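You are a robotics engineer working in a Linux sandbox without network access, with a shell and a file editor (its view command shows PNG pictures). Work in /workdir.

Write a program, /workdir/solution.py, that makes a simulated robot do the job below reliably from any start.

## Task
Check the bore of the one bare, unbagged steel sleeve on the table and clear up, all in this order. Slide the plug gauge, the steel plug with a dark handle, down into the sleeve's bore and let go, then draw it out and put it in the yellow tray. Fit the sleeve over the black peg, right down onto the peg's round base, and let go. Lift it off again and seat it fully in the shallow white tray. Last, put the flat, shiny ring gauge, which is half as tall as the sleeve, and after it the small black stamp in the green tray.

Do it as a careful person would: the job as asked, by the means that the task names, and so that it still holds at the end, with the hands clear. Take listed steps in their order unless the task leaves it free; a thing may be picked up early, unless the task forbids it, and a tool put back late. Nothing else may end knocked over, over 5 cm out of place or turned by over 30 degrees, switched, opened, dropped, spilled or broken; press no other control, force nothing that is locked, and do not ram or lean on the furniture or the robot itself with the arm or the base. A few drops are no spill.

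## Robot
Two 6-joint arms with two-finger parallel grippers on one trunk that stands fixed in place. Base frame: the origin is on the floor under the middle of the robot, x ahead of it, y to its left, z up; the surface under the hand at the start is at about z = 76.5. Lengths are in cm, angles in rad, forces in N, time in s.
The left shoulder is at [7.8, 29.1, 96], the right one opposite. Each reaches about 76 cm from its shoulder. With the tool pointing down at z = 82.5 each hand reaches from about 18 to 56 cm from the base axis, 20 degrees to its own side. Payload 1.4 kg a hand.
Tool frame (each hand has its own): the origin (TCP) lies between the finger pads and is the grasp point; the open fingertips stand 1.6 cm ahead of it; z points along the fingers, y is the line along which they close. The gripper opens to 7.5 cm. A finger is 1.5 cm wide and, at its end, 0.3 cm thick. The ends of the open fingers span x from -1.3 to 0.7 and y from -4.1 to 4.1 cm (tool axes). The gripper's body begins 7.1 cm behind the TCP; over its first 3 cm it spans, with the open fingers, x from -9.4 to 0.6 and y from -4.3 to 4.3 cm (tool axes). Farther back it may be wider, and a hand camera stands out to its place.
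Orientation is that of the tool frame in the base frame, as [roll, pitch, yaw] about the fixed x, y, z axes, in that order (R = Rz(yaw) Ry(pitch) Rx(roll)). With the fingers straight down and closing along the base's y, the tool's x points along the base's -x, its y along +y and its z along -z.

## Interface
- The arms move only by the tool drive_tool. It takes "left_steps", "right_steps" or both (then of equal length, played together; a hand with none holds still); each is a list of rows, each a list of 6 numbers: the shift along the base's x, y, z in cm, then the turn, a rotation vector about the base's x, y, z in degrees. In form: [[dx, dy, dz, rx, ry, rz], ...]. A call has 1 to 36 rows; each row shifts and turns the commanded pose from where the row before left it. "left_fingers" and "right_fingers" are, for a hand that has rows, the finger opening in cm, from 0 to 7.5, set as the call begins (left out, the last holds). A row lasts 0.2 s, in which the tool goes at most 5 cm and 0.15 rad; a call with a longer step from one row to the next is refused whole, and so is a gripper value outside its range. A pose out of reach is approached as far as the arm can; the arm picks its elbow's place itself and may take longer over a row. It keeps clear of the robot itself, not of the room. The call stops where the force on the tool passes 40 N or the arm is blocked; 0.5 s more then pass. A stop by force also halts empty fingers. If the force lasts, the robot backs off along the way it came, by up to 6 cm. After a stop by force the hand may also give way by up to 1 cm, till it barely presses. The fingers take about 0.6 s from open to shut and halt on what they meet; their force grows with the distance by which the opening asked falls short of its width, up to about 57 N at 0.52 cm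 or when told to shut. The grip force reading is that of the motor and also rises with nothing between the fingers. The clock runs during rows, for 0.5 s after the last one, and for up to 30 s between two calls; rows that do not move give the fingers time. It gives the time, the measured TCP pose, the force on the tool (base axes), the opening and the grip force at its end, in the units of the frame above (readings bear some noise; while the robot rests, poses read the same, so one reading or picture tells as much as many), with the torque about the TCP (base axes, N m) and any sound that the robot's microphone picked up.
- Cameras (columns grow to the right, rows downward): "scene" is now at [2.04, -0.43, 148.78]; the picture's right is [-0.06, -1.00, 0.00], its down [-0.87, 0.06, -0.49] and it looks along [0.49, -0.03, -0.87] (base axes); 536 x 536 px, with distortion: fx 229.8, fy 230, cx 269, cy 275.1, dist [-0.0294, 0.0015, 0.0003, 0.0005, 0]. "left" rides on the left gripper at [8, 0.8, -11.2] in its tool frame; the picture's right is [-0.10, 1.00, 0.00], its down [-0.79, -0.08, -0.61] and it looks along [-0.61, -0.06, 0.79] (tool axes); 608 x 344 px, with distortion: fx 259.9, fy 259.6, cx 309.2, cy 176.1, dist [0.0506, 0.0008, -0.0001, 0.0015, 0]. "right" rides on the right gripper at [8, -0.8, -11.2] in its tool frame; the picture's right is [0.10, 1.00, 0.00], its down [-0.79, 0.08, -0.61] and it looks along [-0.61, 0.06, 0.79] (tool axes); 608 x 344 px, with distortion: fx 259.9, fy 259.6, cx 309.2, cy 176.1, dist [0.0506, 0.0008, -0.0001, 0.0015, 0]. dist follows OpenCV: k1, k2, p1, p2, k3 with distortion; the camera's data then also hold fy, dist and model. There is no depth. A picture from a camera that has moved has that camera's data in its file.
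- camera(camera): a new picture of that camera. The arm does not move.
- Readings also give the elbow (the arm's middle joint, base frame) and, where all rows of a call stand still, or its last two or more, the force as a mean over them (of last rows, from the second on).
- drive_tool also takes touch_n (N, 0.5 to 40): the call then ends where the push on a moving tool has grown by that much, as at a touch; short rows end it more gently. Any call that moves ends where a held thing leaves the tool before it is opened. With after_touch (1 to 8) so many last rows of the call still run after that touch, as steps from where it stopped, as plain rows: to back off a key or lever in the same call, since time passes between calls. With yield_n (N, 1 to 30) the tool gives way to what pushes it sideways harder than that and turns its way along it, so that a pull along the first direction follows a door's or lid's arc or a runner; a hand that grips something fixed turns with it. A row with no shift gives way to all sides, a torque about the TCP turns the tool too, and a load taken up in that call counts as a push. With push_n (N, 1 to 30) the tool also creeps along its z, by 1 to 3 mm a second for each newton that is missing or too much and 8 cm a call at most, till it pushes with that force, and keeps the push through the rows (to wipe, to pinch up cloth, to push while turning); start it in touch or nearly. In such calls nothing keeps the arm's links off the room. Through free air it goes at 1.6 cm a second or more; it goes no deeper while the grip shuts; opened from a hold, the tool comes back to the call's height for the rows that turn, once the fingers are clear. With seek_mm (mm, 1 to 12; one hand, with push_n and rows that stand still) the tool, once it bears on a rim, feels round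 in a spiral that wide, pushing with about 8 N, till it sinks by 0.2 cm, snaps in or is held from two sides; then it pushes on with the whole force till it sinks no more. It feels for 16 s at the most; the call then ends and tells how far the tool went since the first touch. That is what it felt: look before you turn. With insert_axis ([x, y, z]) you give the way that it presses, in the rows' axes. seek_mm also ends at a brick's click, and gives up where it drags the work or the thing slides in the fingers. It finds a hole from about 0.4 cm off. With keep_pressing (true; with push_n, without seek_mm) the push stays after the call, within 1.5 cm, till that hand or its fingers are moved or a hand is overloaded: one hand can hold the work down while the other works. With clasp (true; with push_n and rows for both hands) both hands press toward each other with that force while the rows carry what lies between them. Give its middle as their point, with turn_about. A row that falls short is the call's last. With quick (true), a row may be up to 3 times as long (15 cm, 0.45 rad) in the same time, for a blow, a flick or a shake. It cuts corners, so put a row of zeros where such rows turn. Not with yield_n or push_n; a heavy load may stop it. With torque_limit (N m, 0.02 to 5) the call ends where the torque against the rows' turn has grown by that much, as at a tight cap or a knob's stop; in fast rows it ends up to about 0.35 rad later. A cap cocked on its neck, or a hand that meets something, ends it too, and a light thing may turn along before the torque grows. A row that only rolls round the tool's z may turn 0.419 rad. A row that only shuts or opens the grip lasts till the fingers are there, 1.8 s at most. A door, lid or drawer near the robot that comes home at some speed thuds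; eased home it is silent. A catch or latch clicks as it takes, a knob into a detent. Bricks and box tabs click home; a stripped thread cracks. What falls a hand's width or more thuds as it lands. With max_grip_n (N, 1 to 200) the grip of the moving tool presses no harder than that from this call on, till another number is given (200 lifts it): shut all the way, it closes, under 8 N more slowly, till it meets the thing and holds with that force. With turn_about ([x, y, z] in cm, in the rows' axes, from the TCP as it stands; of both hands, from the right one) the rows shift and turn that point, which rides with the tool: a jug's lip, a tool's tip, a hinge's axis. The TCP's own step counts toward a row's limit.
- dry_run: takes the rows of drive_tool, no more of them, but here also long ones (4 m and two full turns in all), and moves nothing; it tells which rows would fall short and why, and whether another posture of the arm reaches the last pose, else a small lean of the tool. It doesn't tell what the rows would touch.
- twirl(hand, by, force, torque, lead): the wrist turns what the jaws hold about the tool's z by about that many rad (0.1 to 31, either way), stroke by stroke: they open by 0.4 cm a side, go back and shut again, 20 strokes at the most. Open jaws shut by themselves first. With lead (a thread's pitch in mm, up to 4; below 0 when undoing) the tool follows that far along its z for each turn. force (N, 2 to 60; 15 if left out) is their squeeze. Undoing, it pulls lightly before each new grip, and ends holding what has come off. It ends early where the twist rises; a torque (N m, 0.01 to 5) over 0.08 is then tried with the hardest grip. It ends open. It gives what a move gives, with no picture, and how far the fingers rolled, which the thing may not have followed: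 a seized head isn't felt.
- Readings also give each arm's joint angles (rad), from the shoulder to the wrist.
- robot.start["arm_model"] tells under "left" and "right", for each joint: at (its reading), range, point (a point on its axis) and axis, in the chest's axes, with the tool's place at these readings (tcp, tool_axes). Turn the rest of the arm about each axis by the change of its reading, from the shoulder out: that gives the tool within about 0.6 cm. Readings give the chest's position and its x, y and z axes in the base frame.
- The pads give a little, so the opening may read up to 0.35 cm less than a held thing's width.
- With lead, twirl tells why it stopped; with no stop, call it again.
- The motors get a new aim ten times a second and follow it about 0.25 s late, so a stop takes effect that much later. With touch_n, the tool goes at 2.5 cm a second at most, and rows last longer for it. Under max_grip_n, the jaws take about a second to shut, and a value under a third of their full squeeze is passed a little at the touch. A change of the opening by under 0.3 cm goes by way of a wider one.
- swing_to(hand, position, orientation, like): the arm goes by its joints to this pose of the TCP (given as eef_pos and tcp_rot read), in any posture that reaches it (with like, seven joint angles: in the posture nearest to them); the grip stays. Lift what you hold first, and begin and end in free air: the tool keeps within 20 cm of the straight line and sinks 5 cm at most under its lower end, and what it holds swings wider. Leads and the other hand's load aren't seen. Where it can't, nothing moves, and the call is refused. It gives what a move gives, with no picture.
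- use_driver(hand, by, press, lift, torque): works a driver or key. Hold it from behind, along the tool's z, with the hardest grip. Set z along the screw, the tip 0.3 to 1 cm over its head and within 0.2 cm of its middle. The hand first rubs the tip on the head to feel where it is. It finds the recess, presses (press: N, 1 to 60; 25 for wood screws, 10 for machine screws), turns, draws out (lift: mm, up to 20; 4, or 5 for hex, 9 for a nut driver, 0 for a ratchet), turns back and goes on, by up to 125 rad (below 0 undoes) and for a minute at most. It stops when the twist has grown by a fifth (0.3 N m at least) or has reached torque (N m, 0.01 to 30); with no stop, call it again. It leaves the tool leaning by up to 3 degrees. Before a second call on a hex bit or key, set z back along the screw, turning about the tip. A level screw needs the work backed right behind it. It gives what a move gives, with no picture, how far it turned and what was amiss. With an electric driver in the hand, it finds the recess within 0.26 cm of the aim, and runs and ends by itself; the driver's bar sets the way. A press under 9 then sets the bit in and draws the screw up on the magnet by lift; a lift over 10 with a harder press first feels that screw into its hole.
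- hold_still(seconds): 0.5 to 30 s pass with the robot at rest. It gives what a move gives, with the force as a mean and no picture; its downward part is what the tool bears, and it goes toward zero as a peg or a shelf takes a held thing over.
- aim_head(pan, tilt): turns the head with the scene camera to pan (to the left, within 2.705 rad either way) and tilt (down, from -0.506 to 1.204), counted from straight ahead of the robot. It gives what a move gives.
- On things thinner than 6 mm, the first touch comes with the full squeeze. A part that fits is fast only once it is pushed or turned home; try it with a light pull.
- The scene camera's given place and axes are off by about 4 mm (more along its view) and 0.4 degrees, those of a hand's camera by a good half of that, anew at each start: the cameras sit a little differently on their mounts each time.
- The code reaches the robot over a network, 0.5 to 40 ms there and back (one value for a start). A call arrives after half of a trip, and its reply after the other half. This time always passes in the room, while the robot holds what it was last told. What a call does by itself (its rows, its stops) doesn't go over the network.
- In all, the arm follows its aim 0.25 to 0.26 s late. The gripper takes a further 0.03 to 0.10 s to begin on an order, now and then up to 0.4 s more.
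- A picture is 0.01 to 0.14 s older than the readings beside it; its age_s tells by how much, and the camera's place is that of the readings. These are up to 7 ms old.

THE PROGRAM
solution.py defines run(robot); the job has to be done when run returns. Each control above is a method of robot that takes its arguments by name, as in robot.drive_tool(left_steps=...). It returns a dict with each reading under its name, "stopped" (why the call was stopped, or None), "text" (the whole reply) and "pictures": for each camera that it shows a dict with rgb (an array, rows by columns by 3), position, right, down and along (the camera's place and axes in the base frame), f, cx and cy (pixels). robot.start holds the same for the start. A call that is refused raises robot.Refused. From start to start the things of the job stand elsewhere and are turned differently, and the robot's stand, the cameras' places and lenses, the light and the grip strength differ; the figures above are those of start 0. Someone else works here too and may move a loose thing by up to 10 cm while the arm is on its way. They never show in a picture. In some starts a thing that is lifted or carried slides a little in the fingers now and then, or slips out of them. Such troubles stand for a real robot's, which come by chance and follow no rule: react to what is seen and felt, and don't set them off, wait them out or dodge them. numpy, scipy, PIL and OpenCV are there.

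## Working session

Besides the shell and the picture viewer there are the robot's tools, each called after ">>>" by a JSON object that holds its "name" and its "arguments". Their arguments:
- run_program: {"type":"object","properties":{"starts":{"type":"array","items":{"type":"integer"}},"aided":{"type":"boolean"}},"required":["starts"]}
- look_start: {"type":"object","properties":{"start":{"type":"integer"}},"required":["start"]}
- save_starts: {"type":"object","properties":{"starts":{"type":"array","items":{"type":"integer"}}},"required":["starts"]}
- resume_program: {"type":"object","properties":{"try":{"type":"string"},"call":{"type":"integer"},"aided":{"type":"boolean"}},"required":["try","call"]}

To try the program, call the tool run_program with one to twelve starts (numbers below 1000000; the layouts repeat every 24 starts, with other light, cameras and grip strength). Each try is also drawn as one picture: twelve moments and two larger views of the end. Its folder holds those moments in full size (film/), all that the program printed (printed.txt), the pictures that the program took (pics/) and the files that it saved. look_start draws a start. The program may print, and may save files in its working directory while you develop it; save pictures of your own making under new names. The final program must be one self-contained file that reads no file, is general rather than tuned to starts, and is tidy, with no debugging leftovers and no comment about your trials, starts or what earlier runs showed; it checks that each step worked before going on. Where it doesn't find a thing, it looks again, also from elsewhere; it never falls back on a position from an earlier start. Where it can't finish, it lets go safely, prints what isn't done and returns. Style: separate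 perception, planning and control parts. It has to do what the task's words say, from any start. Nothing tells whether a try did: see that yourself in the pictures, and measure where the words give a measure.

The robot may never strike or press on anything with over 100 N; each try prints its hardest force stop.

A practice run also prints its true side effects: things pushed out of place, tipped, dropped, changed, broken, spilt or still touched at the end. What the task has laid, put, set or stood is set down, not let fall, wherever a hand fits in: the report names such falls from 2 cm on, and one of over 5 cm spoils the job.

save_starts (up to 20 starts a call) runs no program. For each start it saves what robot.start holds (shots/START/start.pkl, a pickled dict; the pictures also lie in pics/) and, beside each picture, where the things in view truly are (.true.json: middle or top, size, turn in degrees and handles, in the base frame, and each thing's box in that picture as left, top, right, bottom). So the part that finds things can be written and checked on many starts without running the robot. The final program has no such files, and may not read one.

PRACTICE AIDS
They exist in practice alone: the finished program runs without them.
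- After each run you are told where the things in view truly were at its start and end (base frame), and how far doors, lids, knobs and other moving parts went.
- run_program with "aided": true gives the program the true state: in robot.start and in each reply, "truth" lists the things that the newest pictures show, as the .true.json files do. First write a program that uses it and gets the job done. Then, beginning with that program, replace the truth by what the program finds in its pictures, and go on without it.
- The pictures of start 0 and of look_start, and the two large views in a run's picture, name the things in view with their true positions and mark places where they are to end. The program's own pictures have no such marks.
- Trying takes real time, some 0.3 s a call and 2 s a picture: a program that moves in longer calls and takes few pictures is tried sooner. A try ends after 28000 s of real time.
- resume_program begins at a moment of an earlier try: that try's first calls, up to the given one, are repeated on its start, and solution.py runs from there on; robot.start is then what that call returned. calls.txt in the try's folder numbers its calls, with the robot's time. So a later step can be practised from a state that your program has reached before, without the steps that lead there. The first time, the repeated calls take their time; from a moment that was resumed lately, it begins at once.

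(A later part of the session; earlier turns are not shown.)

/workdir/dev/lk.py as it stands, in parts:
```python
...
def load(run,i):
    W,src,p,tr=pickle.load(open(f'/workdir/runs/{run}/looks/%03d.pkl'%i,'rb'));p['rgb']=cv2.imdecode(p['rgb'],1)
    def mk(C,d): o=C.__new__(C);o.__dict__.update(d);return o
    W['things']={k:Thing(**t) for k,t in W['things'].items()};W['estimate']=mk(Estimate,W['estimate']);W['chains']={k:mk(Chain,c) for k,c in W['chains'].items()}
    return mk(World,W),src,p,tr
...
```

```bash
cd /workdir; cat runs/010_start11/dev.txt | cut -c1-260 | head -70; cat dev/lk.py
```

```text
[3] look 1 scene d0.00/0.0  
[3] search peg False True [(0.49, [56.0, -6.8, 76.5]), (0.25, [42.5, 30.1, 76.5])]
[3] search yellow tray False True [(0.53, [58.8, -23.8, 76.5]), (0.51, [58.8, -23.4, 76.5])]
[3] search green tray False True [(0.62, [59.4, 23.0, 76.5]), (0.59, [59.9, 23.4, 76.5])]
[3] search white tray False True [(0.64, [67.7, -5.5, 76.5]), (0.6, [67.9, -5.7, 76.5])]
[3] search stamp False True [(0.51, [51.9, 5.0, 76.5]), (0.4, [21.5, 53.0, 76.5])]
[3] search ring False True [(0.68, [44.8, 32.0, 76.5]), (0.27, [40.3, -2.0, 76.5])]
[3] search sleeve False True [(0.39, [44.2, -0.6, 76.5]), (0.24, [73.8, 26.1, 76.5])]
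[3] search plug False True [(0.38, [20.7, 50.8, 76.5]), (0.36, [47.3, -23.7, 76.5])]
[3] plan plug sleeve left pitch 15 heading 22 w 2.10
[5] look 2 left d0.78/2.5 gre 0.56/0.7 rin? 0.58/1.0[0.2 0.9 -0.0] plu? -0.07/1.0[-26.1 75.4 -0.0] 
[5] RELOCK 0.33/0.25
[5] search plug True False [(0.13, [17.0, 62.2, 76.5]), (0.11, [24.3, 62.8, 76.5])]
[6] look 3 scene d0.00/0.0 peg 0.49/1.0 yel 0.53/1.0 gre 0.62/1.0 whi 0.63/1.0 sta 0.50/1.0[0.3 0.9 -0.0] rin 0.68/1.0[0.2 0.8 -0.0] sle 0.38/1.0[0.6 0.7 0.0] plu 0.40/0.8[-26.1 75.5 0.0] 
[6] search plug True True [(0.38, [20.7, 50.7, 76.5]), (0.23, [21.2, 52.4, 76.5])]
[6] PRINT Trying to slide the plug gauge into the sleeve: the plug does not show from close by.
[7]   fingers left 7.50 -> 7.51 0.00 t 27.30
[10] look 4 left d0.42/0.5 gre 0.61/1.0 rin 0.67/1.0[0.2 0.8 0.0] plu? -0.04/1.0[-26.1 75.4 0.0] 
[10] search plug True False [(0.14, [17.3, 64.5, 76.5]), (0.0, [44.1, -0.7, 76.5])]
[12] look 5 scene d0.00/0.0 peg 0.49/1.0 yel 0.53/1.0 gre 0.61/1.0 whi 0.62/1.0 sta 0.50/1.0[0.3 0.9 -0.0] rin 0.68/1.0[0.2 0.8 0.0] sle 0.38/1.0[0.6 0.7 0.0] plu 0.37/0.9[-26.1 75.4 0.0] 
[12] plan plug sleeve left pitch 20 heading 22 w 2.10
[14] look 6 left d0.19/0.2 gre 0.57/0.9 rin 0.71/1.0[0.2 0.8 -0.0] plu? -0.06/1.0[-26.1 75.4 0.0] 
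[14] search plug True False [(0.14, [15.9, 62.2, 76.5]), (0.12, [15.1, 58.6, 76.5])]
[15] look 7 scene d0.00/0.0 peg 0.49/1.0 yel 0.53/1.0 gre 0.61/1.0 whi 0.62/1.0 sta 0.49/1.0[0.4 0.8 -0.0] rin 0.68/1.0[0.2 0.8 0.0] sle 0.37/1.0[0.6 0.7 0.0] plu 0.37/0.7[-26.2 75.4 0.0] 
[15] search plug True False [(0.2, [21.2, 52.4, 76.5]), (0.05, [25.0, 52.8, 76.5])]
[15] PRINT Trying to slide the plug gauge into the sleeve: the plug is not where it was.
[16]   fingers left 7.50 -> 7.51 0.00 t 39.70
[19] look 8 left d0.26/0.3 gre 0.59/1.0 rin 0.69/1.0[0.3 0.8 0.0] plu? -0.03/0.9[-26.2 75.4 0.0] 
[19] search plug True False [(0.13, [15.9, 64.3, 76.5]), (0.0, [44.1, -0.7, 76.5])]
[21] look 9 scene d0.00/0.0 peg 0.50/1.0 yel 0.53/1.0 gre 0.62/1.0 whi 0.63/1.0 sta 0.50/1.0[0.4 0.8 -0.0] rin 0.68/1.0[0.2 0.8 0.0] sle 0.38/1.0[0.6 0.7 0.0] plu 0.38/0.9[-26.1 75.4 0.0] 
[21] plan plug sleeve left pitch 20 heading 22 w 2.10
[23] look 10 left d0.10/0.1 gre 0.57/0.8 rin 0.71/1.0[0.2 0.8 0.0] plu? -0.06/1.0[-26.1 75.4 0.0] 
[23] search plug True False [(0.13, [15.9, 62.2, 76.5]), (0.1, [34.1, 46.3, 76.5])]
[24] look 11 scene d0.00/0.0 peg 0.49/1.0 yel 0.53/1.0 gre 0.62/1.0 whi 0.62/1.0 sta 0.49/1.0[0.4 0.8 -0.0] rin 0.67/1.0[0.2 0.8 0.0] sle 0.38/1.0[0.6 0.7 0.0] plu 0.37/0.7[-26.2 75.4 0.0] 
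[24] search plug True False [(0.18, [21.2, 52.4, 76.5]), (0.09, [24.9, 52.6, 76.5])]
[24] PRINT Trying to slide the plug gauge into the sleeve: the plug is not where it was.
[25]   fingers left 7.50 -> 7.51 0.00 t 52.10
[28] look 12 left d0.15/0.2 gre 0.59/1.0 rin 0.69/1.0[0.2 0.8 0.0] plu? -0.04/0.9[-26.2 75.4 0.0] 
[28] search plug True False [(0.1, [15.4, 63.3, 76.5]), (0.0, [44.1, -0.7, 76.5])]
[30] look 13 scene d0.00/0.0 peg 0.49/1.0 yel 0.53/1.0 gre 0.61/1.0 whi 0.62/1.0 sta 0.50/1.0[0.4 0.8 -0.0] rin 0.67/1.0[0.2 0.8 0.0] sle 0.38/1.0[0.6 0.7 0.0] plu 0.38/0.9[-26.1 75.4 0.0] 
[30] plan plug sleeve left pitch 20 heading 22 w 2.10
[32] look 14 left d0.12/0.2 gre 0.57/0.8 rin 0.71/1.0[0.2 0.8 0.0] plu? -0.06/1.0[-26.1 75.4 0.0] 
[32] search plug True False [(0.11, [15.5, 61.1, 76.5]), (0.07, [34.2, 46.5, 76.5])]
[33] look 15 scene d0.00/0.0 peg 0.49/1.0 yel 0.53/1.0 gre 0.61/1.0 whi 0.62/1.0 sta 0.49/1.0[0.4 0.8 -0.0] rin 0.68/1.0[0.2 0.8 0.0] sle 0.37/1.0[0.6 0.7 0.0] plu 0.38/0.7[-26.2 75.4 0.0] 
[33] search plug True False [(0.2, [21.2, 52.4, 76.5]), (-0.12, [44.1, -0.8, 76.5])]
[33] PRINT Trying to slide the plug gauge into the sleeve: the plug is not where it was.
[34]   fingers left 7.50 -> 7.51 0.10 t 64.40
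[37] look 16 left d0.10/0.2 gre 0.61/1.0 rin 0.71/1.0[0.2 0.8 0.0] plu? -0.06/0.9[-26.2 75.4 0.0] 
[37] search plug True False [(0.12, [16.2, 63.2, 76.5]), (0.0, [44.1, -0.7, 76.5])]
[39] look 17 scene d0.00/0.0 peg 0.49/1.0 yel 0.53/1.0 gre 0.62/1.0 whi 0.62/1.0 sta 0.49/1.0[0.4 0.8 -0.0] rin 0.68/1.0[0.2 0.8 0.0] sle 0.37/1.0[0.6 0.7 0.0] plu 0.38/0.9[-26.1 75.4 0.0] 
[39] plan plug sleeve left pitch 20 heading 22 w 2.10
[41] look 18 left d0.11/0.2 gre 0.56/0.8 rin 0.71/1.0[0.2 0.8 0.0] plu? -0.08/1.0[-26.1 75.4 0.0] 
[41] search plug True False [(0.13, [16.4, 61.0, 76.5]), (0.11, [34.2, 46.4, 76.5])]
[42] look 19 scene d0.00/0.0 peg 0.49/1.0 yel 0.53/1.0 gre 0.62/1.0 whi 0.61/1.0 sta 0.49/1.0[0.4 0.8 -0.0] rin 0.68/1.0[0.2 0.8 0.0] sle 0.38/1.0[0.6 0.6 0.0] plu 0.37/0.7[-26.2 75.4 0.0] 
[42] search plug True False [(0.19, [21.1, 52.4, 76.5]), (-0.12, [44.1, -0.8, 76.5])]
[42] PRINT Trying to slide the plug gauge into the sleeve: the plug is not where it was.
[43]   fingers left 7.50 -> 7.51 0.10 t 76.80
[46] look 20 left d0.08/0.1 gre 0.59/1.0 rin 0.70/1.0[0.2 0.8 0.0] plu? -0.05/0.9[-26.2 75.4 0.0] 
[46] search plug True False [(0.1, [15.4, 63.1, 76.5]), (0.0, [44.1, -0.8, 76.5])]
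[48] look 21 scene d0.00/0.0 peg 0.49/1.0 yel 0.53/1.0 gre 0.62/1.0 whi 0.62/1.0 sta 0.50/1.0[0.4 0.8 -0.0] rin 0.68/1.0[0.2 0.8 0.0] sle 0.36/1.0[0.6 0.6 0.0] plu 0.38/0.9[-26.1 75.4 0.0] 
[48] plan plug sleeve left pitch 20 heading 22 w 2.10
[50] look 22 left d0.08/0.1 gre 0.57/0.9 rin 0.72/1.0[0.2 0.8 0.0] plu? -0.07/1.0[-26.1 75.4 0.0] 
[50] search plug True False [(0.17, [16.0, 59.9, 76.5]), (0.12, [18.1, 64.3, 76.5])]
[51] look 23 scene d0.00/0.0 peg 0.49/1.0 yel 0.53/1.0 gre 0.61/1.0 whi 0.62/1.0 sta 0.49/1.0[0.4 0.8 -0.0] rin 0.67/1.0[0.2 0.8 0.0] sle 0.37/1.0[0.6 0.6 0.0] plu 0.38/0.7[-26.2 75.4 0.0] 
[51] search plug True False [(0.2, [21.2, 52.4, 76.5]), (-0.12, [44.1, -0.8, 76.5])]
[51] PRINT Trying to slide the plug gauge into the sleeve: the plug is not where it was.
[52]   fingers left 7.50 -> 7.51 0.00 t 89.20
[55] look 24 left d0.02/0.1 gre 0.60/1.0 rin 0.70/1.0[0.2 0.8 0.0] plu? -0.04/0.9[-26.2 75.4 0.0] 
[55] search plug True False [(0.13, [16.4, 63.7, 76.5]), (0.0, [44.1, -0.8, 76.5])]
[57] look 25 scene d0.00/0.0 peg 0.49/1.0 yel 0.53/1.0 gre 0.61/1.0 whi 0.62/1.0 sta 0.49/1.0[0.4 0.8 -0.0] rin 0.68/1.0[0.2 0.8 0.0] sle 0.36/1.0[0.6 0.6 0.0] plu 0.38/0.9[-26.1 75.4 0.0] 
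from dv import *
def load(run,i):
    W,src,p,tr=pickle.load(open(f'/workdir/runs/{run}/looks/%03d.pkl'%i,'rb'));p['rgb']=cv2.imdecode(p['rgb'],1)
    def mk(C,d): o=C.__new__(C);o.__dict__.update(d);return o
    W['things']={k:Thing(**t) for k,t in W['things'].items()};W['estimate']=mk(Estimate,W['estimate']);W['chains']={k:mk(Chain,c) for k,c in W['chains'].items()}
    return mk(World,W),src,p,tr
if __name__=='__main__':
    run=sys.argv[1];K=float(sys.argv[2]);cols=int(sys.argv[3]);ims=[]
    for i in sys.argv[4:]:
        raw=i.endswith('r');i=int(i.rstrip('r'));w,src,p,tr=load(run,i);v,seen=w.observe(src,p);im=draw(v,[],K) if raw else overlay(w,v,seen,K)
        if src!='scene': im=im[:int(230*K),int(100*K):int(510*K)][::-1,::-1].copy()
        cv2.putText(im,str(i),(4,18),0,.6,(255,0,255),2);ims.append(im)
    grid(ims,cols,'/workdir/view/a.png')
```

```bash
cd /workdir; cat dev/dv.py; cd dev; OMP_NUM_THREADS=1 python lk.py 010_start11 2 1 3; cd ..; grep -vE "reach" runs/010_start8/dev.txt | cut -c1-220 | head -75
```

```text
import sys;sys.path.insert(0,'/workdir/dev')
import pickle,json,time,numpy as np,cv2
from sol import *
import sol
np.set_printoptions(suppress=True,linewidth=220,precision=2)
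NAMES={'bare steel sleeve':'sleeve','plug gauge':'plug','black bore gauge peg':'peg','30 mm ring gauge':'ring','pre-inked inspection stamp':'stamp','yellow sample tray':'yellow tray','green bore-ok tray':'green tray','white to-measure tray':'white tray'}
def truth(things,out=None):
    out={} if out is None else out
    for x in things:
        if x['name'] in NAMES and 'centre' in x: out[NAMES[x['name']]]=standing(x['centre'][0],x['centre'][1],x['yaw']*DEG,x['foot_top_z'][0])
    return out
def tool_of(o,h): return pose(o[h+'_eef_pos'],Rotation.from_euler('xyz',o[h+'_tcp_rot']).as_matrix())
def draw(view,items,K=2,g=.7):
    im=(255*(view.lens['rgb'][:,:,::-1]/255)**g).astype(np.uint8);im=cv2.resize(im,None,fx=K,fy=K,interpolation=cv2.INTER_CUBIC)
    for c,T,col in items:
        for u in view.project(apply(T,c.points)):
            cv2.circle(im,tuple(np.round(((u+.5)*K-.5)*8).astype(int)),7,col,-1,cv2.LINE_AA,3)
    return im
def overlay(w,view,seen,K=1.4):
    items=[(w.contour(view,n,None),w.place(n),(0,0,255) if n in seen else (255,255,0)) for n in w.things];h=view.source
    if h in HANDS and not w.load(h):
        for side,so in FINGERS.items():
            T=w.tool(h)@pose([0,side*w.opening[h]/2,0]);c=contour_of(view,so,(),T);items.append((c.only(c.points[:,2]>-2),T,(0,255,0)))
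    return draw(view,items,K)
def grid(ims,cols,out):
    H=max(i.shape[0] for i in ims);W=max(i.shape[1] for i in ims)
    ims=[cv2.copyMakeBorder(i,0,H-i.shape[0],0,W-i.shape[1],0) for i in ims]
    while len(ims)%cols: ims.append(ims[0]*0)
    cv2.imwrite(out,np.vstack([np.hstack(ims[i:i+cols]) for i in range(0,len(ims),cols)]))
[3] look 1 scene d0.00/0.0  
[3] search peg False True [(0.53, [45.2, 26.7, 76.5]), (0.22, [52.5, 54.1, 76.5])]
[3] search yellow tray False True [(0.6, [58.9, 16.3, 76.5]), (0.59, [58.7, 16.3, 76.5])]
[3] search green tray False True [(0.54, [27.2, 50.0, 76.5]), (0.53, [27.5, 49.9, 76.5])]
[3] search white tray False True [(0.66, [52.2, 35.7, 76.5]), (0.66, [52.3, 35.7, 76.5])]
[3] search stamp False True [(0.51, [24.8, 35.3, 76.5]), (0.42, [23.4, 33.5, 76.5])]
[3] search ring False False [(0.22, [51.7, 52.8, 76.5]), (0.2, [37.2, 69.5, 76.5])]
[3] search sleeve False True [(0.44, [37.7, 14.5, 76.5]), (0.34, [34.1, 62.9, 76.5])]
[3] search plug False True [(0.42, [48.0, 4.5, 76.5]), (0.27, [46.1, -20.3, 76.5])]
[6] look 2 scene d0.00/0.0 peg 0.53/1.0[-0.1 -0.0 -0.0] yel 0.59/1.0 gre 0.49/0.3 whi 0.65/0.8 sta 0.54/1.0[-0.1 0.2 0.0] sle 0.46/1.0[-0.1 -0.0 0.0] plu 0.41/1.0[-0.1 -0.1 -0.0] 
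[6] search ring False False [(0.14, [37.2, 42.4, 76.5]), (0.1, [72.3, 28.2, 76.5])]
[7] look 3 left d0.51/2.3 peg 0.42/1.0[0.0 0.1 -0.0] yel 0.57/0.7 whi 0.68/1.0 sle 0.37/1.0[-0.0 0.0 0.1] plu 0.43/1.0[-0.0 -0.1 -0.0] 
[7] search ring False False [(0.36, [51.8, 53.8, 76.5]), (0.24, [57.7, 59.5, 76.5])]
[8] look 4 right d1.12/5.9 yel 0.59/0.9 whi 0.46/0.4 sle 0.51/0.4[-0.0 -0.0 0.1] plu 0.38/1.0[0.0 -0.1 -0.0] 
[8] search ring False False [(0.36, [53.7, 17.3, 76.9]), (0.31, [59.2, 6.2, 76.5])]
[11] look 5 scene d0.00/0.0 peg 0.54/1.0 yel 0.59/1.0 gre 0.66/0.4 whi 0.64/1.0 sta 0.51/1.0[0.0 0.3 0.0] sle 0.45/1.0[-0.0 0.0 0.1] plu 0.42/1.0[0.0 -0.1 -0.0] 
[11] search ring False False [(0.23, [52.0, 53.0, 76.5]), (0.17, [74.4, 45.7, 76.5])]
[14] look 6 scene d0.00/0.0 yel 0.54/0.7 sta 0.62/0.8[0.0 0.3 0.0] sle 0.45/1.0[-0.1 0.0 0.1] plu 0.41/1.0[-0.0 -0.1 -0.0] 
[14] search ring False False [(0.26, [43.2, 35.6, 76.5]), (0.08, [77.5, 21.8, 76.5])]
[15] look 7 left d0.31/0.4 peg 0.40/1.0[0.0 0.1 -0.0] yel 0.55/0.8 whi 0.66/1.0 sle 0.44/1.0[-0.1 0.0 0.1] plu 0.43/1.0[-0.1 -0.1 -0.0] 
[15] search ring False False [(0.3, [54.2, -59.3, 76.5]), (0.26, [45.5, -68.0, 76.5])]
[16] look 8 right d0.32/1.0 peg 0.55/1.0[-0.0 0.1 -0.0] yel 0.52/0.5 gre 0.53/0.4 whi 0.58/0.4 sta 0.45/0.6[-0.1 0.3 0.0] sle 0.52/1.0[-0.1 -0.0 0.1] plu 0.38/0.3[-0.1 -0.1 -0.0] 
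[16] search ring False False [(0.37, [30.4, 44.4, 76.9]), (0.31, [34.9, 55.6, 76.5])]
[19] look 9 scene d0.00/0.0 peg 0.53/1.0[-0.0 0.1 -0.0] yel 0.59/1.0 gre 0.58/0.5 whi 0.65/1.0 sta 0.53/1.0[-0.1 0.4 0.0] sle 0.46/1.0[-0.1 0.0 0.1] plu 0.41/1.0[-0.1 -0.1 -0.0] 
[19] search ring False False [(0.24, [51.9, 53.2, 76.5]), (0.18, [74.3, 45.7, 76.5])]
[20] look 10 left d0.14/0.9 peg 0.41/1.0[-0.0 0.1 -0.0] yel 0.58/0.9 gre 0.75/0.5 whi 0.74/1.0 
[20] search ring False False [(0.34, [51.4, 54.0, 76.5]), (0.32, [37.5, 68.1, 76.5])]
[21] look 11 right d0.09/0.2  
[21] search ring False False [(0.22, [46.3, -19.0, 76.5]), (0.21, [61.1, -31.9, 76.5])]
[21] plan plug sleeve left pitch 15 heading -30 w 2.10
[24] look 12 left d0.42/0.9 yel 0.52/0.5 plu 0.42/1.0[-0.2 -0.1 -0.0] 
[24] plan plug sleeve left pitch 15 heading -30 w 2.10
[25]   fingers left 5.10 -> 5.10 0.00 t 74.40
[27] look 13 left d0.15/0.2 yel 0.44/0.5 plu 0.46/1.0[-0.2 -0.1 -0.0] 
[29] look 14 left d0.05/0.1 yel 0.43/0.4 plu 0.46/1.0[-0.2 -0.1 -0.0] 
[30]   fingers left 0.00 -> 2.14 51.80 t 79.60
[32] lift [-0.03 -0.01  5.31  0.    0.   -0.  ] [4.44]
[33] look 15 left d0.11/0.5 yel 0.51/0.6 plu 0.28/0.6[-0.3 -0.1 0.2 t0/1] slip 0.28/0.27
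[35] look 16 left d0.16/0.5 peg 0.46/0.8[-0.1 0.1 -0.0] yel 0.47/0.6 whi 0.61/0.4 sle 0.55/0.6[-0.1 0.0 0.1] plu 0.27/0.6[-0.1 0.1 0.1 t1/0] slip 0.30/0.28
[37] look 17 left d0.10/0.2 peg 0.48/0.9[-0.1 0.1 -0.0] yel 0.46/0.5 whi 0.58/0.3 sle 0.55/0.7[-0.1 0.0 0.1] plu 0.39/0.6[-0.2 0.1 0.1 t1/0] slip 0.40/0.40
[40] look 18 left d0.06/0.3 peg 0.50/1.0[-0.1 0.1 -0.0] yel 0.47/0.5 whi 0.65/0.3 sle 0.58/0.6[-0.1 0.0 0.0] plu 0.40/0.5[-0.2 0.1 0.2 t0/0] slip 0.41/0.41
[41] enter 2.23 [-0.03  0.1  -2.23  0.    0.   -0.  ]
[45] look 19 left d0.14/0.2 peg 0.50/0.9[-0.1 0.0 -0.0] yel 0.46/0.5 whi 0.64/0.3 sle 0.58/0.7[-0.1 0.0 0.0] plu 0.39/0.5[-0.2 0.1 0.2 t1/0] slip 0.41/0.41
[46] enter 2.30 [-0.06 -0.02 -2.3   0.    0.   -0.  ]
[49] look 20 left d0.11/0.1 peg 0.51/1.0[-0.1 0.1 -0.0] yel 0.48/0.5 whi 0.62/0.3 sle 0.55/0.6[-0.1 0.0 0.0] plu 0.38/0.5[-0.2 0.1 0.2 t1/0] slip 0.40/0.39
[53] look 21 left d0.07/0.0 peg 0.50/0.9[-0.1 0.1 0.0] yel 0.45/0.5 whi 0.65/0.3 sle 0.58/0.7[-0.1 0.1 0.0] plu 0.39/0.5[-0.2 0.1 0.2 t1/0] slip 0.41/0.41
[54] enter 2.23 [-0.09 -0.08 -2.23  0.    0.01 -0.  ]
[57] look 22 left d0.08/0.1 peg 0.51/0.9[-0.1 0.1 0.0] yel 0.45/0.5 whi 0.63/0.3 sle 0.58/0.7[-0.1 0.1 0.0] plu 0.39/0.5[-0.1 0.1 0.2 t1/0] slip 0.41/0.41
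[58] enter 2.26 [-0.18  0.13 -2.26  0.01  0.01 -0.  ]
[61] look 23 left d0.08/0.1 peg 0.52/0.9[-0.1 0.1 0.0] yel 0.46/0.5 whi 0.65/0.3 sle 0.57/0.6[-0.1 0.0 0.0] plu 0.40/0.5[-0.2 0.2 0.2 t1/0] slip 0.42/0.40
[63] look 24 left d0.03/0.0 peg 0.51/0.9[-0.1 0.1 0.0] yel 0.46/0.5 whi 0.67/0.3 sle 0.60/0.6[-0.1 0.1 0.0] plu 0.40/0.5[-0.2 0.2 0.2 t1/0] slip 0.40/0.39
[64] enter 2.22 [-0.01  0.07 -2.21  0.    0.01 -0.  ]
[66] look 25 left d0.04/0.2 peg 0.51/0.9[-0.1 0.1 0.0] yel 0.44/0.5 whi 0.66/0.3 sle 0.60/0.7[-0.0 0.1 -0.0] plu 0.40/0.5[-0.1 0.2 0.2 t1/0] slip 0.41/0.40
[67] enter 2.21 [-0.16  0.04 -2.21  0.01  0.   -0.  ]
[72] look 26 left d0.15/0.2 peg 0.50/0.9[-0.1 0.1 0.0] yel 0.47/0.5 whi 0.66/0.3 sle 0.58/0.7[-0.1 0.1 -0.0] plu 0.38/0.5[-0.2 0.1 0.2 t1/0] slip 0.41/0.40
[76] look 27 left d0.05/0.1 peg 0.52/0.9[-0.1 0.1 0.0] yel 0.46/0.5 whi 0.65/0.3 sle 0.60/0.7[-0.0 0.1 -0.0] plu 0.40/0.5[-0.1 0.1 0.2 t1/0] slip 0.41/0.41
[77] enter 2.34 [-0.    0.14 -2.34  0.    0.   -0.  ]
[80] look 28 left d0.09/0.2 peg 0.51/0.9[-0.1 0.1 0.0] yel 0.46/0.5 whi 0.63/0.3 sle 0.59/0.6[-0.0 0.1 -0.0] plu 0.37/0.5[-0.1 0.2 0.1 t1/0] slip 0.39/0.38
[83] look 29 left d0.04/0.2 peg 0.50/0.9[-0.1 0.1 0.0] yel 0.45/0.5 whi 0.66/0.3 sle 0.58/0.6[-0.0 0.1 -0.0] plu 0.37/0.5[-0.1 0.2 0.2 t1/0] slip 0.40/0.39
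[84] enter 2.24 [ 0.03 -0.04 -2.24  0.01  0.    0.  ]
[84] PRINT Trying to slide the plug gauge into the sleeve: the plug does not go into the fit.
[85] draw 1.44 1.61
[86] draw 2.89 3.06
[87] draw 4.33 4.52
[88] look 30 left d0.13/0.2 peg 0.47/0.8[-0.1 0.1 0.0] yel 0.48/0.6 whi 0.62/0.4 sle 0.54/0.6[-0.0 0.1 -0.0] plu 0.33/0.6[-0.0 0.2 0.1 t2/2] slip 0.36/0.36
[90] look 31 left d0.17/0.3 peg 0.43/0.7[-0.1 0.1 0.0] yel 0.47/0.7 whi 0.58/0.3 sle 0.49/0.6[-0.0 0.1 -0.0] plu 0.28/0.6[-0.1 0.2 0.2 t1/1] slip 0.30/0.30
[93] look 32 left d0.05/0.3 peg 0.49/0.8[-0.1 0.1 0.0] yel 0.47/0.7 sle 0.59/0.7[-0.0 0.1 -0.0] plu 0.36/0.6[-0.2 0.2 0.2 t1/0] slip 0.37/0.37
[98] look 33 left d0.10/0.2 peg 0.54/0.7[-0.1 0.1 0.0] yel 0.48/0.6 sle 0.60/0.7[-0.0 0.1 -0.0] plu 0.36/0.5[-0.1 0.2 0.2 t1/0] slip 0.38/0.37
[99] enter 2.31 [-0.06 -0.02 -2.31  0.    0.    0.  ]
[103] look 34 left d0.08/0.1 peg 0.54/0.7[-0.1 0.1 0.0] yel 0.49/0.7 sle 0.62/0.7[-0.0 0.1 -0.0] plu 0.37/0.5[-0.2 0.2 0.2 t1/0] slip 0.38/0.38
[104] enter 2.29 [-0.08 -0.03 -2.29 -0.   -0.   -0.  ]
[107] look 35 left d0.04/0.1 peg 0.54/0.7[-0.1 0.1 0.0] yel 0.48/0.7 sle 0.59/0.6[-0.0 0.1 -0.0] plu 0.37/0.5[-0.1 0.2 0.2 t1/0] slip 0.38/0.37
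[108] enter 2.15 [ 0.11 -0.21 -2.15 -0.   -0.    0.  ]
[110] look 36 left d0.04/0.1 peg 0.52/0.6[-0.1 0.1 0.0] yel 0.47/0.7 sle 0.60/0.7[-0.0 0.1 -0.0] plu 0.35/0.5[-0.1 0.1 0.2 t1/0] slip 0.37/0.36
[111] enter 2.26 [-0.13  0.07 -2.26  0.    0.    0.  ]
```

View /workdir/view/a.png

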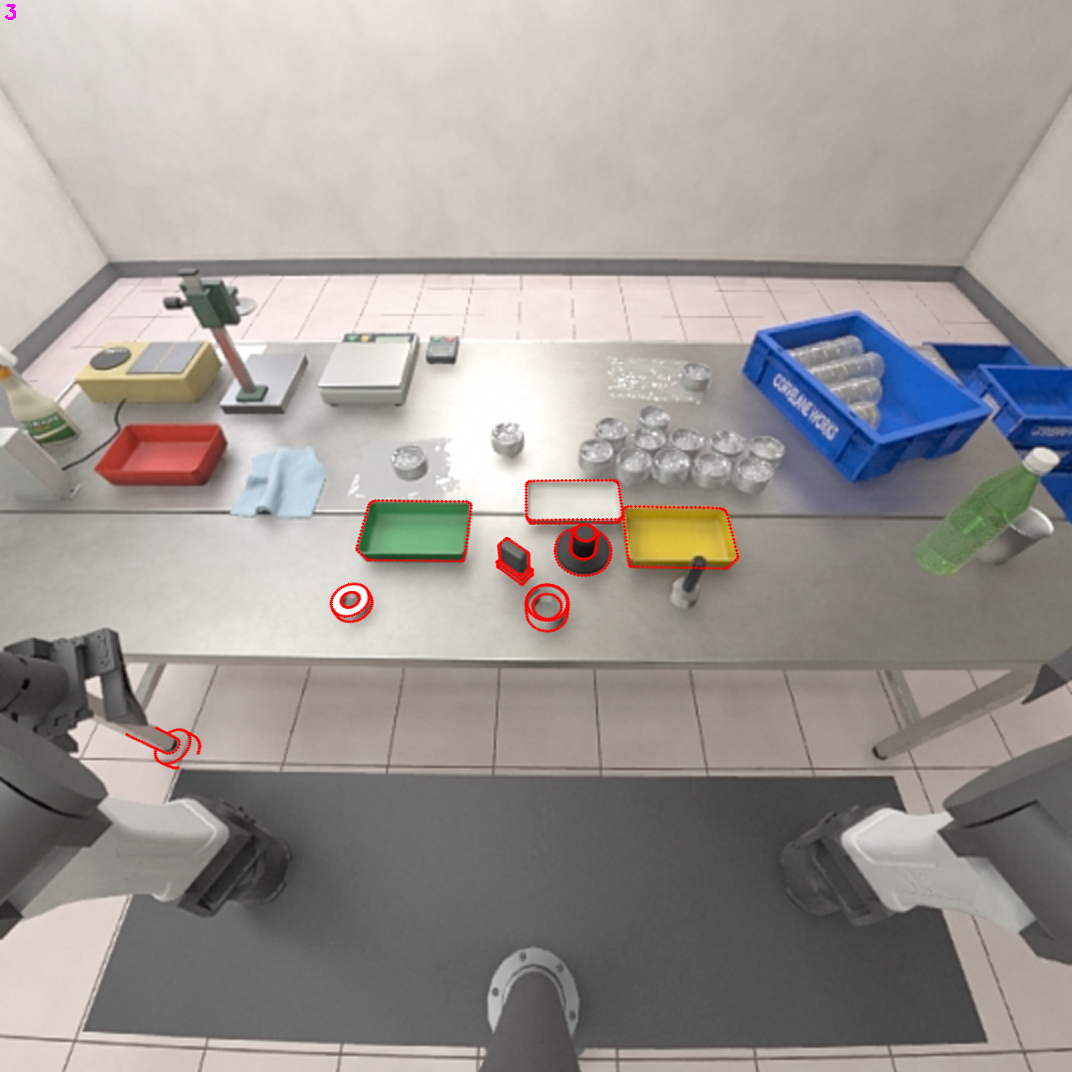

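```bash
cd /workdir; grep -vE "reach" runs/010_start9/dev.txt | cut -c1-240 | sed -n '/draw/,$p' | awk 'NR>28' | head -90
```

```text
[92] seated 0.04
[94]   fingers right 7.50 -> 7.50 0.10 t 155.70
[97] look 30 right d0.15/0.3 peg 0.63/0.6[0.3 0.2 0.0] yel 0.71/0.3 gre 0.52/0.9 whi 0.56/0.8 sta 0.54/0.4[0.4 0.1 -0.1] sle 0.69/0.6[0.3 0.2 -0.0] 
[97] plan sleeve white tray right pitch 50 heading 22 w 6.76
[99] look 31 right d0.15/0.5 peg 0.54/0.6[0.3 0.2 0.0] yel 0.66/0.3 gre 0.44/1.0 whi 0.51/0.7 sle 0.63/0.6[0.3 0.2 -0.0] 
[99] plan sleeve white tray right pitch 50 heading 22 w 6.76
[104] look 32 right d0.09/0.2 peg 0.56/0.5[0.3 0.2 0.0] gre 0.47/0.7 whi 0.55/0.4 sle 0.61/0.6[0.4 0.2 -0.0] 
[106] look 33 right d0.21/0.3 peg 0.43/1.0[0.3 0.2 -0.0] yel? 0.18/0.3 gre 0.46/0.7 whi 0.42/0.4 sle? 0.09/0.6[0.4 0.2 -0.1] 
[106] search sleeve True True [(0.41, [60.7, -18.7, 76.9]), (0.34, [56.0, 6.6, 76.5])]
[106] PRINT Trying to seat the sleeve in the white tray: the sleeve has been moved.
[107]   fingers right 7.50 -> 7.50 0.00 t 172.40
[110] look 34 right d0.20/0.2 peg 0.40/0.8[0.3 0.2 -0.0] gre 0.46/1.0 whi 0.52/0.6 sle? 0.16/0.9[4.6 -10.7 -0.8] 
[110] plan sleeve white tray right pitch 45 heading 0 w 6.76
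[112] look 35 right d0.41/0.5 peg 0.37/0.7[0.3 0.2 -0.0] yel 0.67/0.5 whi 0.47/0.7 sle? 0.10/1.0[4.6 -10.7 -0.8] plu 0.42/0.9[0.2 0.2 0.0] 
[112] search sleeve True True [(0.63, [56.3, -7.8, 77.6]), (0.2, [75.6, -18.9, 76.5])]
[112] PRINT Trying to seat the sleeve in the white tray: the sleeve has been moved.
[113]   fingers right 7.50 -> 7.50 0.00 t 180.90
[116] look 36 right d0.21/0.4 peg 0.47/0.4[0.3 0.2 -0.0] yel 0.69/0.4 whi 0.52/0.8 sle 0.65/0.4[0.4 0.2 -0.1] plu 0.59/0.5[0.2 0.2 0.0] 
[116] plan sleeve white tray right pitch 50 heading 22 w 6.76
[118] look 37 right d0.30/0.3 peg 0.55/0.6[0.3 0.2 -0.0] yel 0.67/0.3 gre 0.45/1.0 whi 0.59/0.6 sle 0.65/0.6[0.4 0.2 -0.1] 
[118] plan sleeve white tray right pitch 50 heading 22 w 6.76
[120] look 38 right d0.04/0.2 peg 0.57/0.6[0.3 0.2 -0.0] gre 0.47/0.7 whi 0.53/0.4 sle 0.59/0.6[0.4 0.2 -0.1] 
[122] look 39 right d0.18/0.3 peg 0.61/0.6[0.3 0.2 -0.0] yel? 0.22/0.3 gre 0.45/0.7 whi 0.61/0.3 sle? 0.07/0.7[0.4 0.2 -0.1] 
[122] search sleeve True True [(0.44, [60.0, -18.9, 76.9]), (0.32, [56.0, 6.5, 76.5])]
[122] PRINT Trying to seat the sleeve in the white tray: the sleeve has been moved.
[123]   fingers right 7.50 -> 7.50 0.00 t 194.70
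[126] look 40 right d0.19/0.4 peg 0.39/0.8[0.3 0.2 -0.0] gre 0.45/1.0 whi 0.52/0.7 sle? 0.22/0.9[4.0 -10.9 -0.8] 
[126] plan sleeve white tray right pitch 50 heading -0 w 6.76
[128] look 41 right d0.37/0.4 peg 0.39/0.8[0.3 0.1 -0.0] yel 0.68/0.5 whi 0.42/0.6 sle? 0.14/1.0[4.0 -10.9 -0.8] plu 0.44/0.9[0.1 0.2 0.0] 
[128] search sleeve True True [(0.63, [56.3, -7.8, 77.6]), (0.18, [64.7, -8.9, 76.8])]
[128] PRINT Trying to seat the sleeve in the white tray: the sleeve has been moved.
[129]   fingers right 7.50 -> 7.50 0.00 t 203.20
[132] look 42 right d0.24/0.4 peg 0.51/0.4[0.3 0.1 -0.0] yel 0.68/0.4 whi 0.52/0.8 sle 0.64/0.5[0.4 0.2 -0.1] plu 0.55/0.6[0.1 0.2 0.0] 
[132] plan sleeve white tray right pitch 50 heading 22 w 6.76
[134] look 43 right d0.24/0.3 peg 0.55/0.6[0.3 0.2 -0.0] yel 0.65/0.3 gre 0.45/1.0 whi 0.59/0.6 sle 0.64/0.6[0.4 0.2 -0.1] 
[134] plan sleeve white tray right pitch 50 heading 22 w 6.76
[136] look 44 right d0.10/0.3 peg 0.57/0.5[0.3 0.1 -0.0] gre 0.47/0.7 whi 0.55/0.4 sle 0.62/0.6[0.4 0.2 -0.1] 
[140] look 45 right d0.13/0.5 peg 0.43/1.0[0.3 0.1 -0.0] yel? 0.18/0.3 gre 0.44/0.7 whi 0.44/0.4 sle? 0.08/0.6[0.4 0.2 -0.1] 
[140] search sleeve True True [(0.4, [56.8, 7.6, 76.5]), (0.38, [60.6, -18.8, 76.9])]
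[140] PRINT Trying to seat the sleeve in the white tray: the sleeve has been moved.
[141]   fingers right 7.50 -> 7.50 0.10 t 219.10
[144] look 46 right d0.22/0.2 peg 0.40/0.8[0.3 0.2 -0.0] yel 0.68/0.3 gre 0.49/0.8 whi 0.51/0.7 sle? 0.13/1.0[0.9 15.6 -1.1] 
[144] plan sleeve white tray right pitch 45 heading 52 w 6.76
[146] look 47 right d0.15/0.4 gre 0.45/0.9 whi 0.61/0.4 sta 0.46/0.6[0.5 0.2 -0.1] rin 0.59/1.0[0.6 0.4 0.0] sle? 0.06/1.0[0.8 15.6 -1.1] 
[146] search sleeve True False [(0.31, [56.4, 14.0, 76.9]), (0.25, [57.2, 21.6, 76.9])]
[147] look 48 scene d0.00/0.0 peg 0.40/0.3[0.3 0.2 -0.0] gre 0.64/1.0 sta 0.47/1.0[0.5 0.3 -0.1] rin 0.70/1.0[0.6 0.4 0.0] sle? 0.12/0.5[0.8 15.6 -1.1] 
[147] search sleeve True False [(0.22, [56.3, -7.8, 77.6]), (0.11, [50.9, 13.6, 76.5])]
[147] PRINT Trying to seat the sleeve in the white tray: the sleeve is not where it was.
[148]   fingers right 7.50 -> 7.50 0.10 t 228.20
[151] look 49 right d0.39/0.5 gre 0.52/1.0 sta 0.70/0.3[0.5 0.3 -0.1] rin 0.60/1.0[0.6 0.4 0.0] sle? 0.05/0.9[0.8 15.6 -1.1] 
[151] search sleeve True False [(0.21, [56.7, 19.5, 76.9]), (0.2, [56.7, 19.7, 76.9])]
[153] look 50 scene d0.00/0.0 peg 0.45/1.0 yel 0.54/0.9 gre 0.62/1.0 whi 0.59/1.0 sta 0.47/1.0[0.5 0.3 -0.1] rin 0.70/1.0[0.6 0.4 0.0] sle? 0.04/1.0[0.8 15.6 -1.1] plu 0.36/1.0[0.1 0.2 0.0] 
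[153] search sleeve False True [(0.39, [56.4, -7.9, 77.6]), (0.19, [74.2, 25.2, 76.5])]
[153] plan sleeve white tray right pitch 50 heading 22 w 6.76
[155] look 51 right d0.31/0.2 peg 0.55/0.6[0.3 0.1 -0.0] yel 0.67/0.3 gre 0.44/1.0 whi 0.59/0.6 sle 0.63/0.6[0.4 0.2 -0.1] 
[155] plan sleeve white tray right pitch 45 heading 22 w 6.76
[157] look 52 right d0.16/0.3 peg 0.58/0.5[0.3 0.1 -0.0] gre 0.46/0.7 whi 0.59/0.5 sle 0.63/0.6[0.4 0.2 -0.1] 
[159] look 53 right d0.16/0.2 peg 0.63/0.6[0.3 0.1 -0.0] yel? 0.26/0.3 gre 0.47/0.7 whi 0.62/0.3 sle 0.41/0.6[0.5 0.1 -0.1] 
[161]   fingers right 0.00 -> 6.73 60.00 t 253.50
[162] draw 1.60 1.54
[163] draw 3.20 3.40
[164] draw 4.80 5.09
[165] lift [-0.   -0.02  5.53  0.    0.    0.  ] [4.44]
[166] look 54 right d0.10/0.2 peg 0.50/0.4[0.3 0.1 -0.0] gre 0.45/0.8 whi 0.52/0.5 sle 0.61/0.9[0.6 0.2 -0.1 t0/0] slip 0.61/0.61
[169] blocked [  1.72  36.21 -79.4   45.28   5.58   3.27]
[170] PRINT Trying to seat the sleeve in the white tray: the hand has met something.
[171] look 55 right d0.22/0.4 gre 0.54/0.8 whi 0.75/0.6 sle 0.64/0.9[0.5 0.3 0.1 t0/0] slip 0.66/0.63
[173] look 56 right d0.17/0.1 gre 0.51/0.6 whi 0.72/0.5 sle 0.64/0.9[0.5 -0.0 -0.0 t1/1] slip 0.65/0.65
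[175] look 57 right d0.25/0.3 peg 0.63/0.4[0.4 0.0 -0.0] gre 0.54/0.5 whi 0.37/0.7 sle 0.60/0.9[0.5 0.1 0.0 t0/0] slip 0.62/0.60
[180] look 58 right d0.14/0.2 peg 0.60/0.4[0.4 0.0 -0.0] gre 0.54/0.5 whi 0.33/0.8 sle 0.54/0.9[0.5 0.0 -0.1 t0/0] slip 0.57/0.54
[181] down -0.15 [-0.07  0.17  0.15 -0.    0.    0.  ]
[183] look 59 right d0.36/0.2 peg 0.34/0.4[0.3 0.0 -0.0] gre 0.53/0.5 whi? 0.18/0.8 sle 0.44/0.9[0.5 -0.1 -0.1 t0/0] slip 0.51/0.44
[183] seated -0.07
[185]   fingers right 7.50 -> 7.50 0.00 t 282.90
[188] look 60 right d0.43/0.5 peg 0.66/0.5[0.3 -0.1 -0.0] gre 0.54/1.0 whi 0.54/0.7 sle 0.58/1.0[0.6 0.2 -0.0] 
[188] plan ring green tray left pitch 25 heading 7 w 6.20
[192] look 61 left d0.45/1.5 gre 0.53/0.9 whi 0.59/0.5 rin 0.64/1.0[0.6 0.3 0.0] 
[192] plan ring green tray left pitch 25 heading 7 w 6.20
[194] look 62 left d0.08/0.2 gre 0.41/0.7 whi 0.55/0.3 rin 0.62/1.0[0.6 0.2 0.0] 
[196] look 63 left d0.07/0.2 gre 0.26/0.6 rin 0.67/1.0[0.6 0.2 0.0] 
[197]   fingers left 0.00 -> 6.14 60.10 t 305.40
[199] lift [ 0.07 -0.04  5.56  0.    0.   -0.  ] [3.22]
[200] look 64 left d0.09/0.3 gre 0.50/0.7 whi 0.54/0.4 rin 0.75/0.9[0.6 0.2 0.1 t0/0] slip 0.77/0.75
[202] look 65 left d0.21/0.4 gre 0.65/0.5 whi 0.47/0.8 rin 0.68/0.9[0.5 0.3 0.1 t0/0] sle 0.53/1.0[0.4 0.0 -0.0] slip 0.68/0.68
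[204] look 66 left d0.06/0.1 gre 0.54/0.5 whi 0.53/0.6 rin 0.73/0.9[0.4 0.3 0.1 t0/0] sle 0.53/1.0[0.5 0.0 -0.0] slip 0.73/0.73
[207] look 67 left d0.17/0.1 gre 0.41/0.6 whi 0.61/0.5 rin 0.78/0.9[0.4 0.2 -0.0 t1/0] sle 0.51/1.0[0.5 0.0 -0.0] slip 0.79/0.78
[208] down -0.06 [-0.02 -0.01  0.06  0.   -0.    0.  ]
[210] look 68 left d0.21/0.3 gre 0.41/0.6 whi 0.66/0.4 rin 0.71/0.9[0.4 0.3 0.0 t0/0] sle 0.50/1.0[0.5 0.0 -0.0] slip 0.71/0.71
[210] seated -0.04
[212]   fingers left 7.50 -> 7.50 0.10 t 327.00
```

```bash
cd /workdir; for r in 010_start1 010_start4 010_start7 010_start8 010_start9; do echo == $r; grep -E "PRINT|SLIP|RELOCK|blocked|  !|wiggle|enter|seated|Trace|Error|end |search .* True (True|False)" runs/$r/dev.txt | cut -c1-150 | awk '{ if ($2=="enter"||$2=="wiggle"||$2=="seated") printf "%s %s; ", $2,$3; else print "\n" $0}' | grep -v '^$' | head -24; done; cd dev; python - <<'E'
from lk import *
w,src,p,tr=load('010_start8',18); print(tr['plug'],tr['sleeve'])
E
```

```text
== 010_start1
enter 1.16; seated 0.05; seated -0.02; enter 3.78; seated 0.06; seated 0.16; seated -0.03; seated -0.13; 
[172] end 324.70 55.40
== 010_start4
enter 1.13; wiggle 0.02; seated 0.02; seated 0.10; enter 3.79; wiggle -0.07; seated 0.03; seated 0.08; 
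[155] look 47 left d0.26/0.1 gre 0.55/0.7 whi 0.54/0.3 rin 0.77/0.9[0.2 -0.1 -0.0 t0/0] SLIP 0.78/0.59
seated -0.01; seated -0.12; 
[191] end 378.28 58.69
== 010_start7
enter 2.12; enter 2.19; enter 2.21; enter 2.21; enter 1.18; seated 0.14; seated 0.02; enter 3.71; wiggle 0.43; wiggle -0.01; seated 0.13; seated 0.05; seated -0.02; seated -0.18; 
[199] end 393.96 61.08
== 010_start8
enter 2.23; enter 2.30; enter 2.23; enter 2.26; enter 2.22; enter 2.21; enter 2.34; enter 2.24; 
[84] PRINT Trying to slide the plug gauge into the sleeve: the plug does not go into the fit.
enter 2.31; enter 2.29; enter 2.15; enter 2.26; enter 2.13; enter 2.26; enter 2.23; enter 2.23; 
[132] PRINT Trying to slide the plug gauge into the sleeve: the plug does not go into the fit.
enter 2.30; enter 2.32; enter 2.28; enter 2.31; enter 2.31; enter 2.31; enter 2.32; enter 2.31; 
[191] PRINT Trying to slide the plug gauge into the sleeve: the plug does not go into the fit.
seated 0.13; enter 2.30; enter 2.29; enter 2.31; enter 1.03; 
[246] look 72 left d0.06/0.3 peg 0.58/0.8[-0.1 0.2 0.1] yel 0.41/0.4 sle 0.57/0.6[-0.0 0.2 -0.1] SLIP 0.26/0.00
seated 0.14; seated -0.00; enter 3.86; wiggle 1.27; wiggle -0.00; seated -0.17; seated 0.27; 
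[357] PRINT Trying to put the ring gauge in the green tray: cannot find the ring.
[378] PRINT Trying to put the ring gauge in the green tray: cannot find the ring.
[399] PRINT Trying to put the ring gauge in the green tray: cannot find the ring.
[420] PRINT Trying to put the ring gauge in the green tray: cannot find the ring.
[441] PRINT Trying to put the ring gauge in the green tray: cannot find the ring.
[460] RELOCK 0.13/0.15
[460] search ring True False [(0.25, [35.2, 65.6, 76.5]), (0.23, [37.0, 66.1, 76.5])]
[461] search ring True False [(0.16, [35.6, 65.3, 76.5]), (0.14, [33.9, 63.0, 76.5])]
[461] PRINT Trying to put the ring gauge in the green tray: the ring is not where it was.
[465] search ring True False [(0.29, [36.4, 67.1, 76.5]), (0.16, [30.4, 72.0, 76.5])]
[485] PRINT Trying to put the ring gauge in the green tray: cannot find the ring.
[504] RELOCK 0.14/0.14
[504] search ring True False [(0.25, [35.2, 65.6, 76.5]), (0.2, [36.5, 67.8, 76.5])]
[505] search ring True False [(0.16, [35.5, 65.2, 76.5]), (0.15, [33.9, 63.0, 76.5])]
[505] PRINT Trying to put the ring gauge in the green tray: the ring is not where it was.
== 010_start9
enter 2.34; enter 1.19; seated 0.17; 
[54] look 17 right d0.29/0.8 yel 0.72/0.4 whi 0.41/0.6 plu 0.53/0.7[0.4 0.2 0.1 t0/1] SLIP 0.53/0.16
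seated 0.15; enter 4.00; wiggle -0.22; seated 0.04; 
[106] search sleeve True True [(0.41, [60.7, -18.7, 76.9]), (0.34, [56.0, 6.6, 76.5])]
[106] PRINT Trying to seat the sleeve in the white tray: the sleeve has been moved.
[112] search sleeve True True [(0.63, [56.3, -7.8, 77.6]), (0.2, [75.6, -18.9, 76.5])]
[112] PRINT Trying to seat the sleeve in the white tray: the sleeve has been moved.
[122] search sleeve True True [(0.44, [60.0, -18.9, 76.9]), (0.32, [56.0, 6.5, 76.5])]
[122] PRINT Trying to seat the sleeve in the white tray: the sleeve has been moved.
[128] search sleeve True True [(0.63, [56.3, -7.8, 77.6]), (0.18, [64.7, -8.9, 76.8])]
[128] PRINT Trying to seat the sleeve in the white tray: the sleeve has been moved.
[140] search sleeve True True [(0.4, [56.8, 7.6, 76.5]), (0.38, [60.6, -18.8, 76.9])]
[140] PRINT Trying to seat the sleeve in the white tray: the sleeve has been moved.
[146] search sleeve True False [(0.31, [56.4, 14.0, 76.9]), (0.25, [57.2, 21.6, 76.9])]
[147] search sleeve True False [(0.22, [56.3, -7.8, 77.6]), (0.11, [50.9, 13.6, 76.5])]
[147] PRINT Trying to seat the sleeve in the white tray: the sleeve is not where it was.
[151] search sleeve True False [(0.21, [56.7, 19.5, 76.9]), (0.2, [56.7, 19.7, 76.9])]
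[169] blocked [  1.72  36.21 -79.4   45.28   5.58   3.27]
[170] PRINT Trying to seat the sleeve in the white tray: the hand has met something.
seated -0.07; seated -0.04; seated -0.04; 
[243] end 436.13 67.73
{'name': 'plug gauge', 'centre': [37.7, 14.5, 84.6], 'size': [4.6, 4.6, 11.0], 'yaw': 161.0, 'tilt': 0, 'foot_top_z': [79.1, 90.1]} {'name': 'bare steel sleeve', 'centre': [37.7, 14.5, 78.2], 'size': [6.8, 6.8, 3.5], 'yaw': -145.0, 'tilt': 0, 'foot_top_z': [76.5, 80.0]}
```

```bash
cd /workdir/dev; OMP_NUM_THREADS=1 python lk.py 010_start9 1.5 2 32 33 33r 53 59 35
```

```text
(no output)
```

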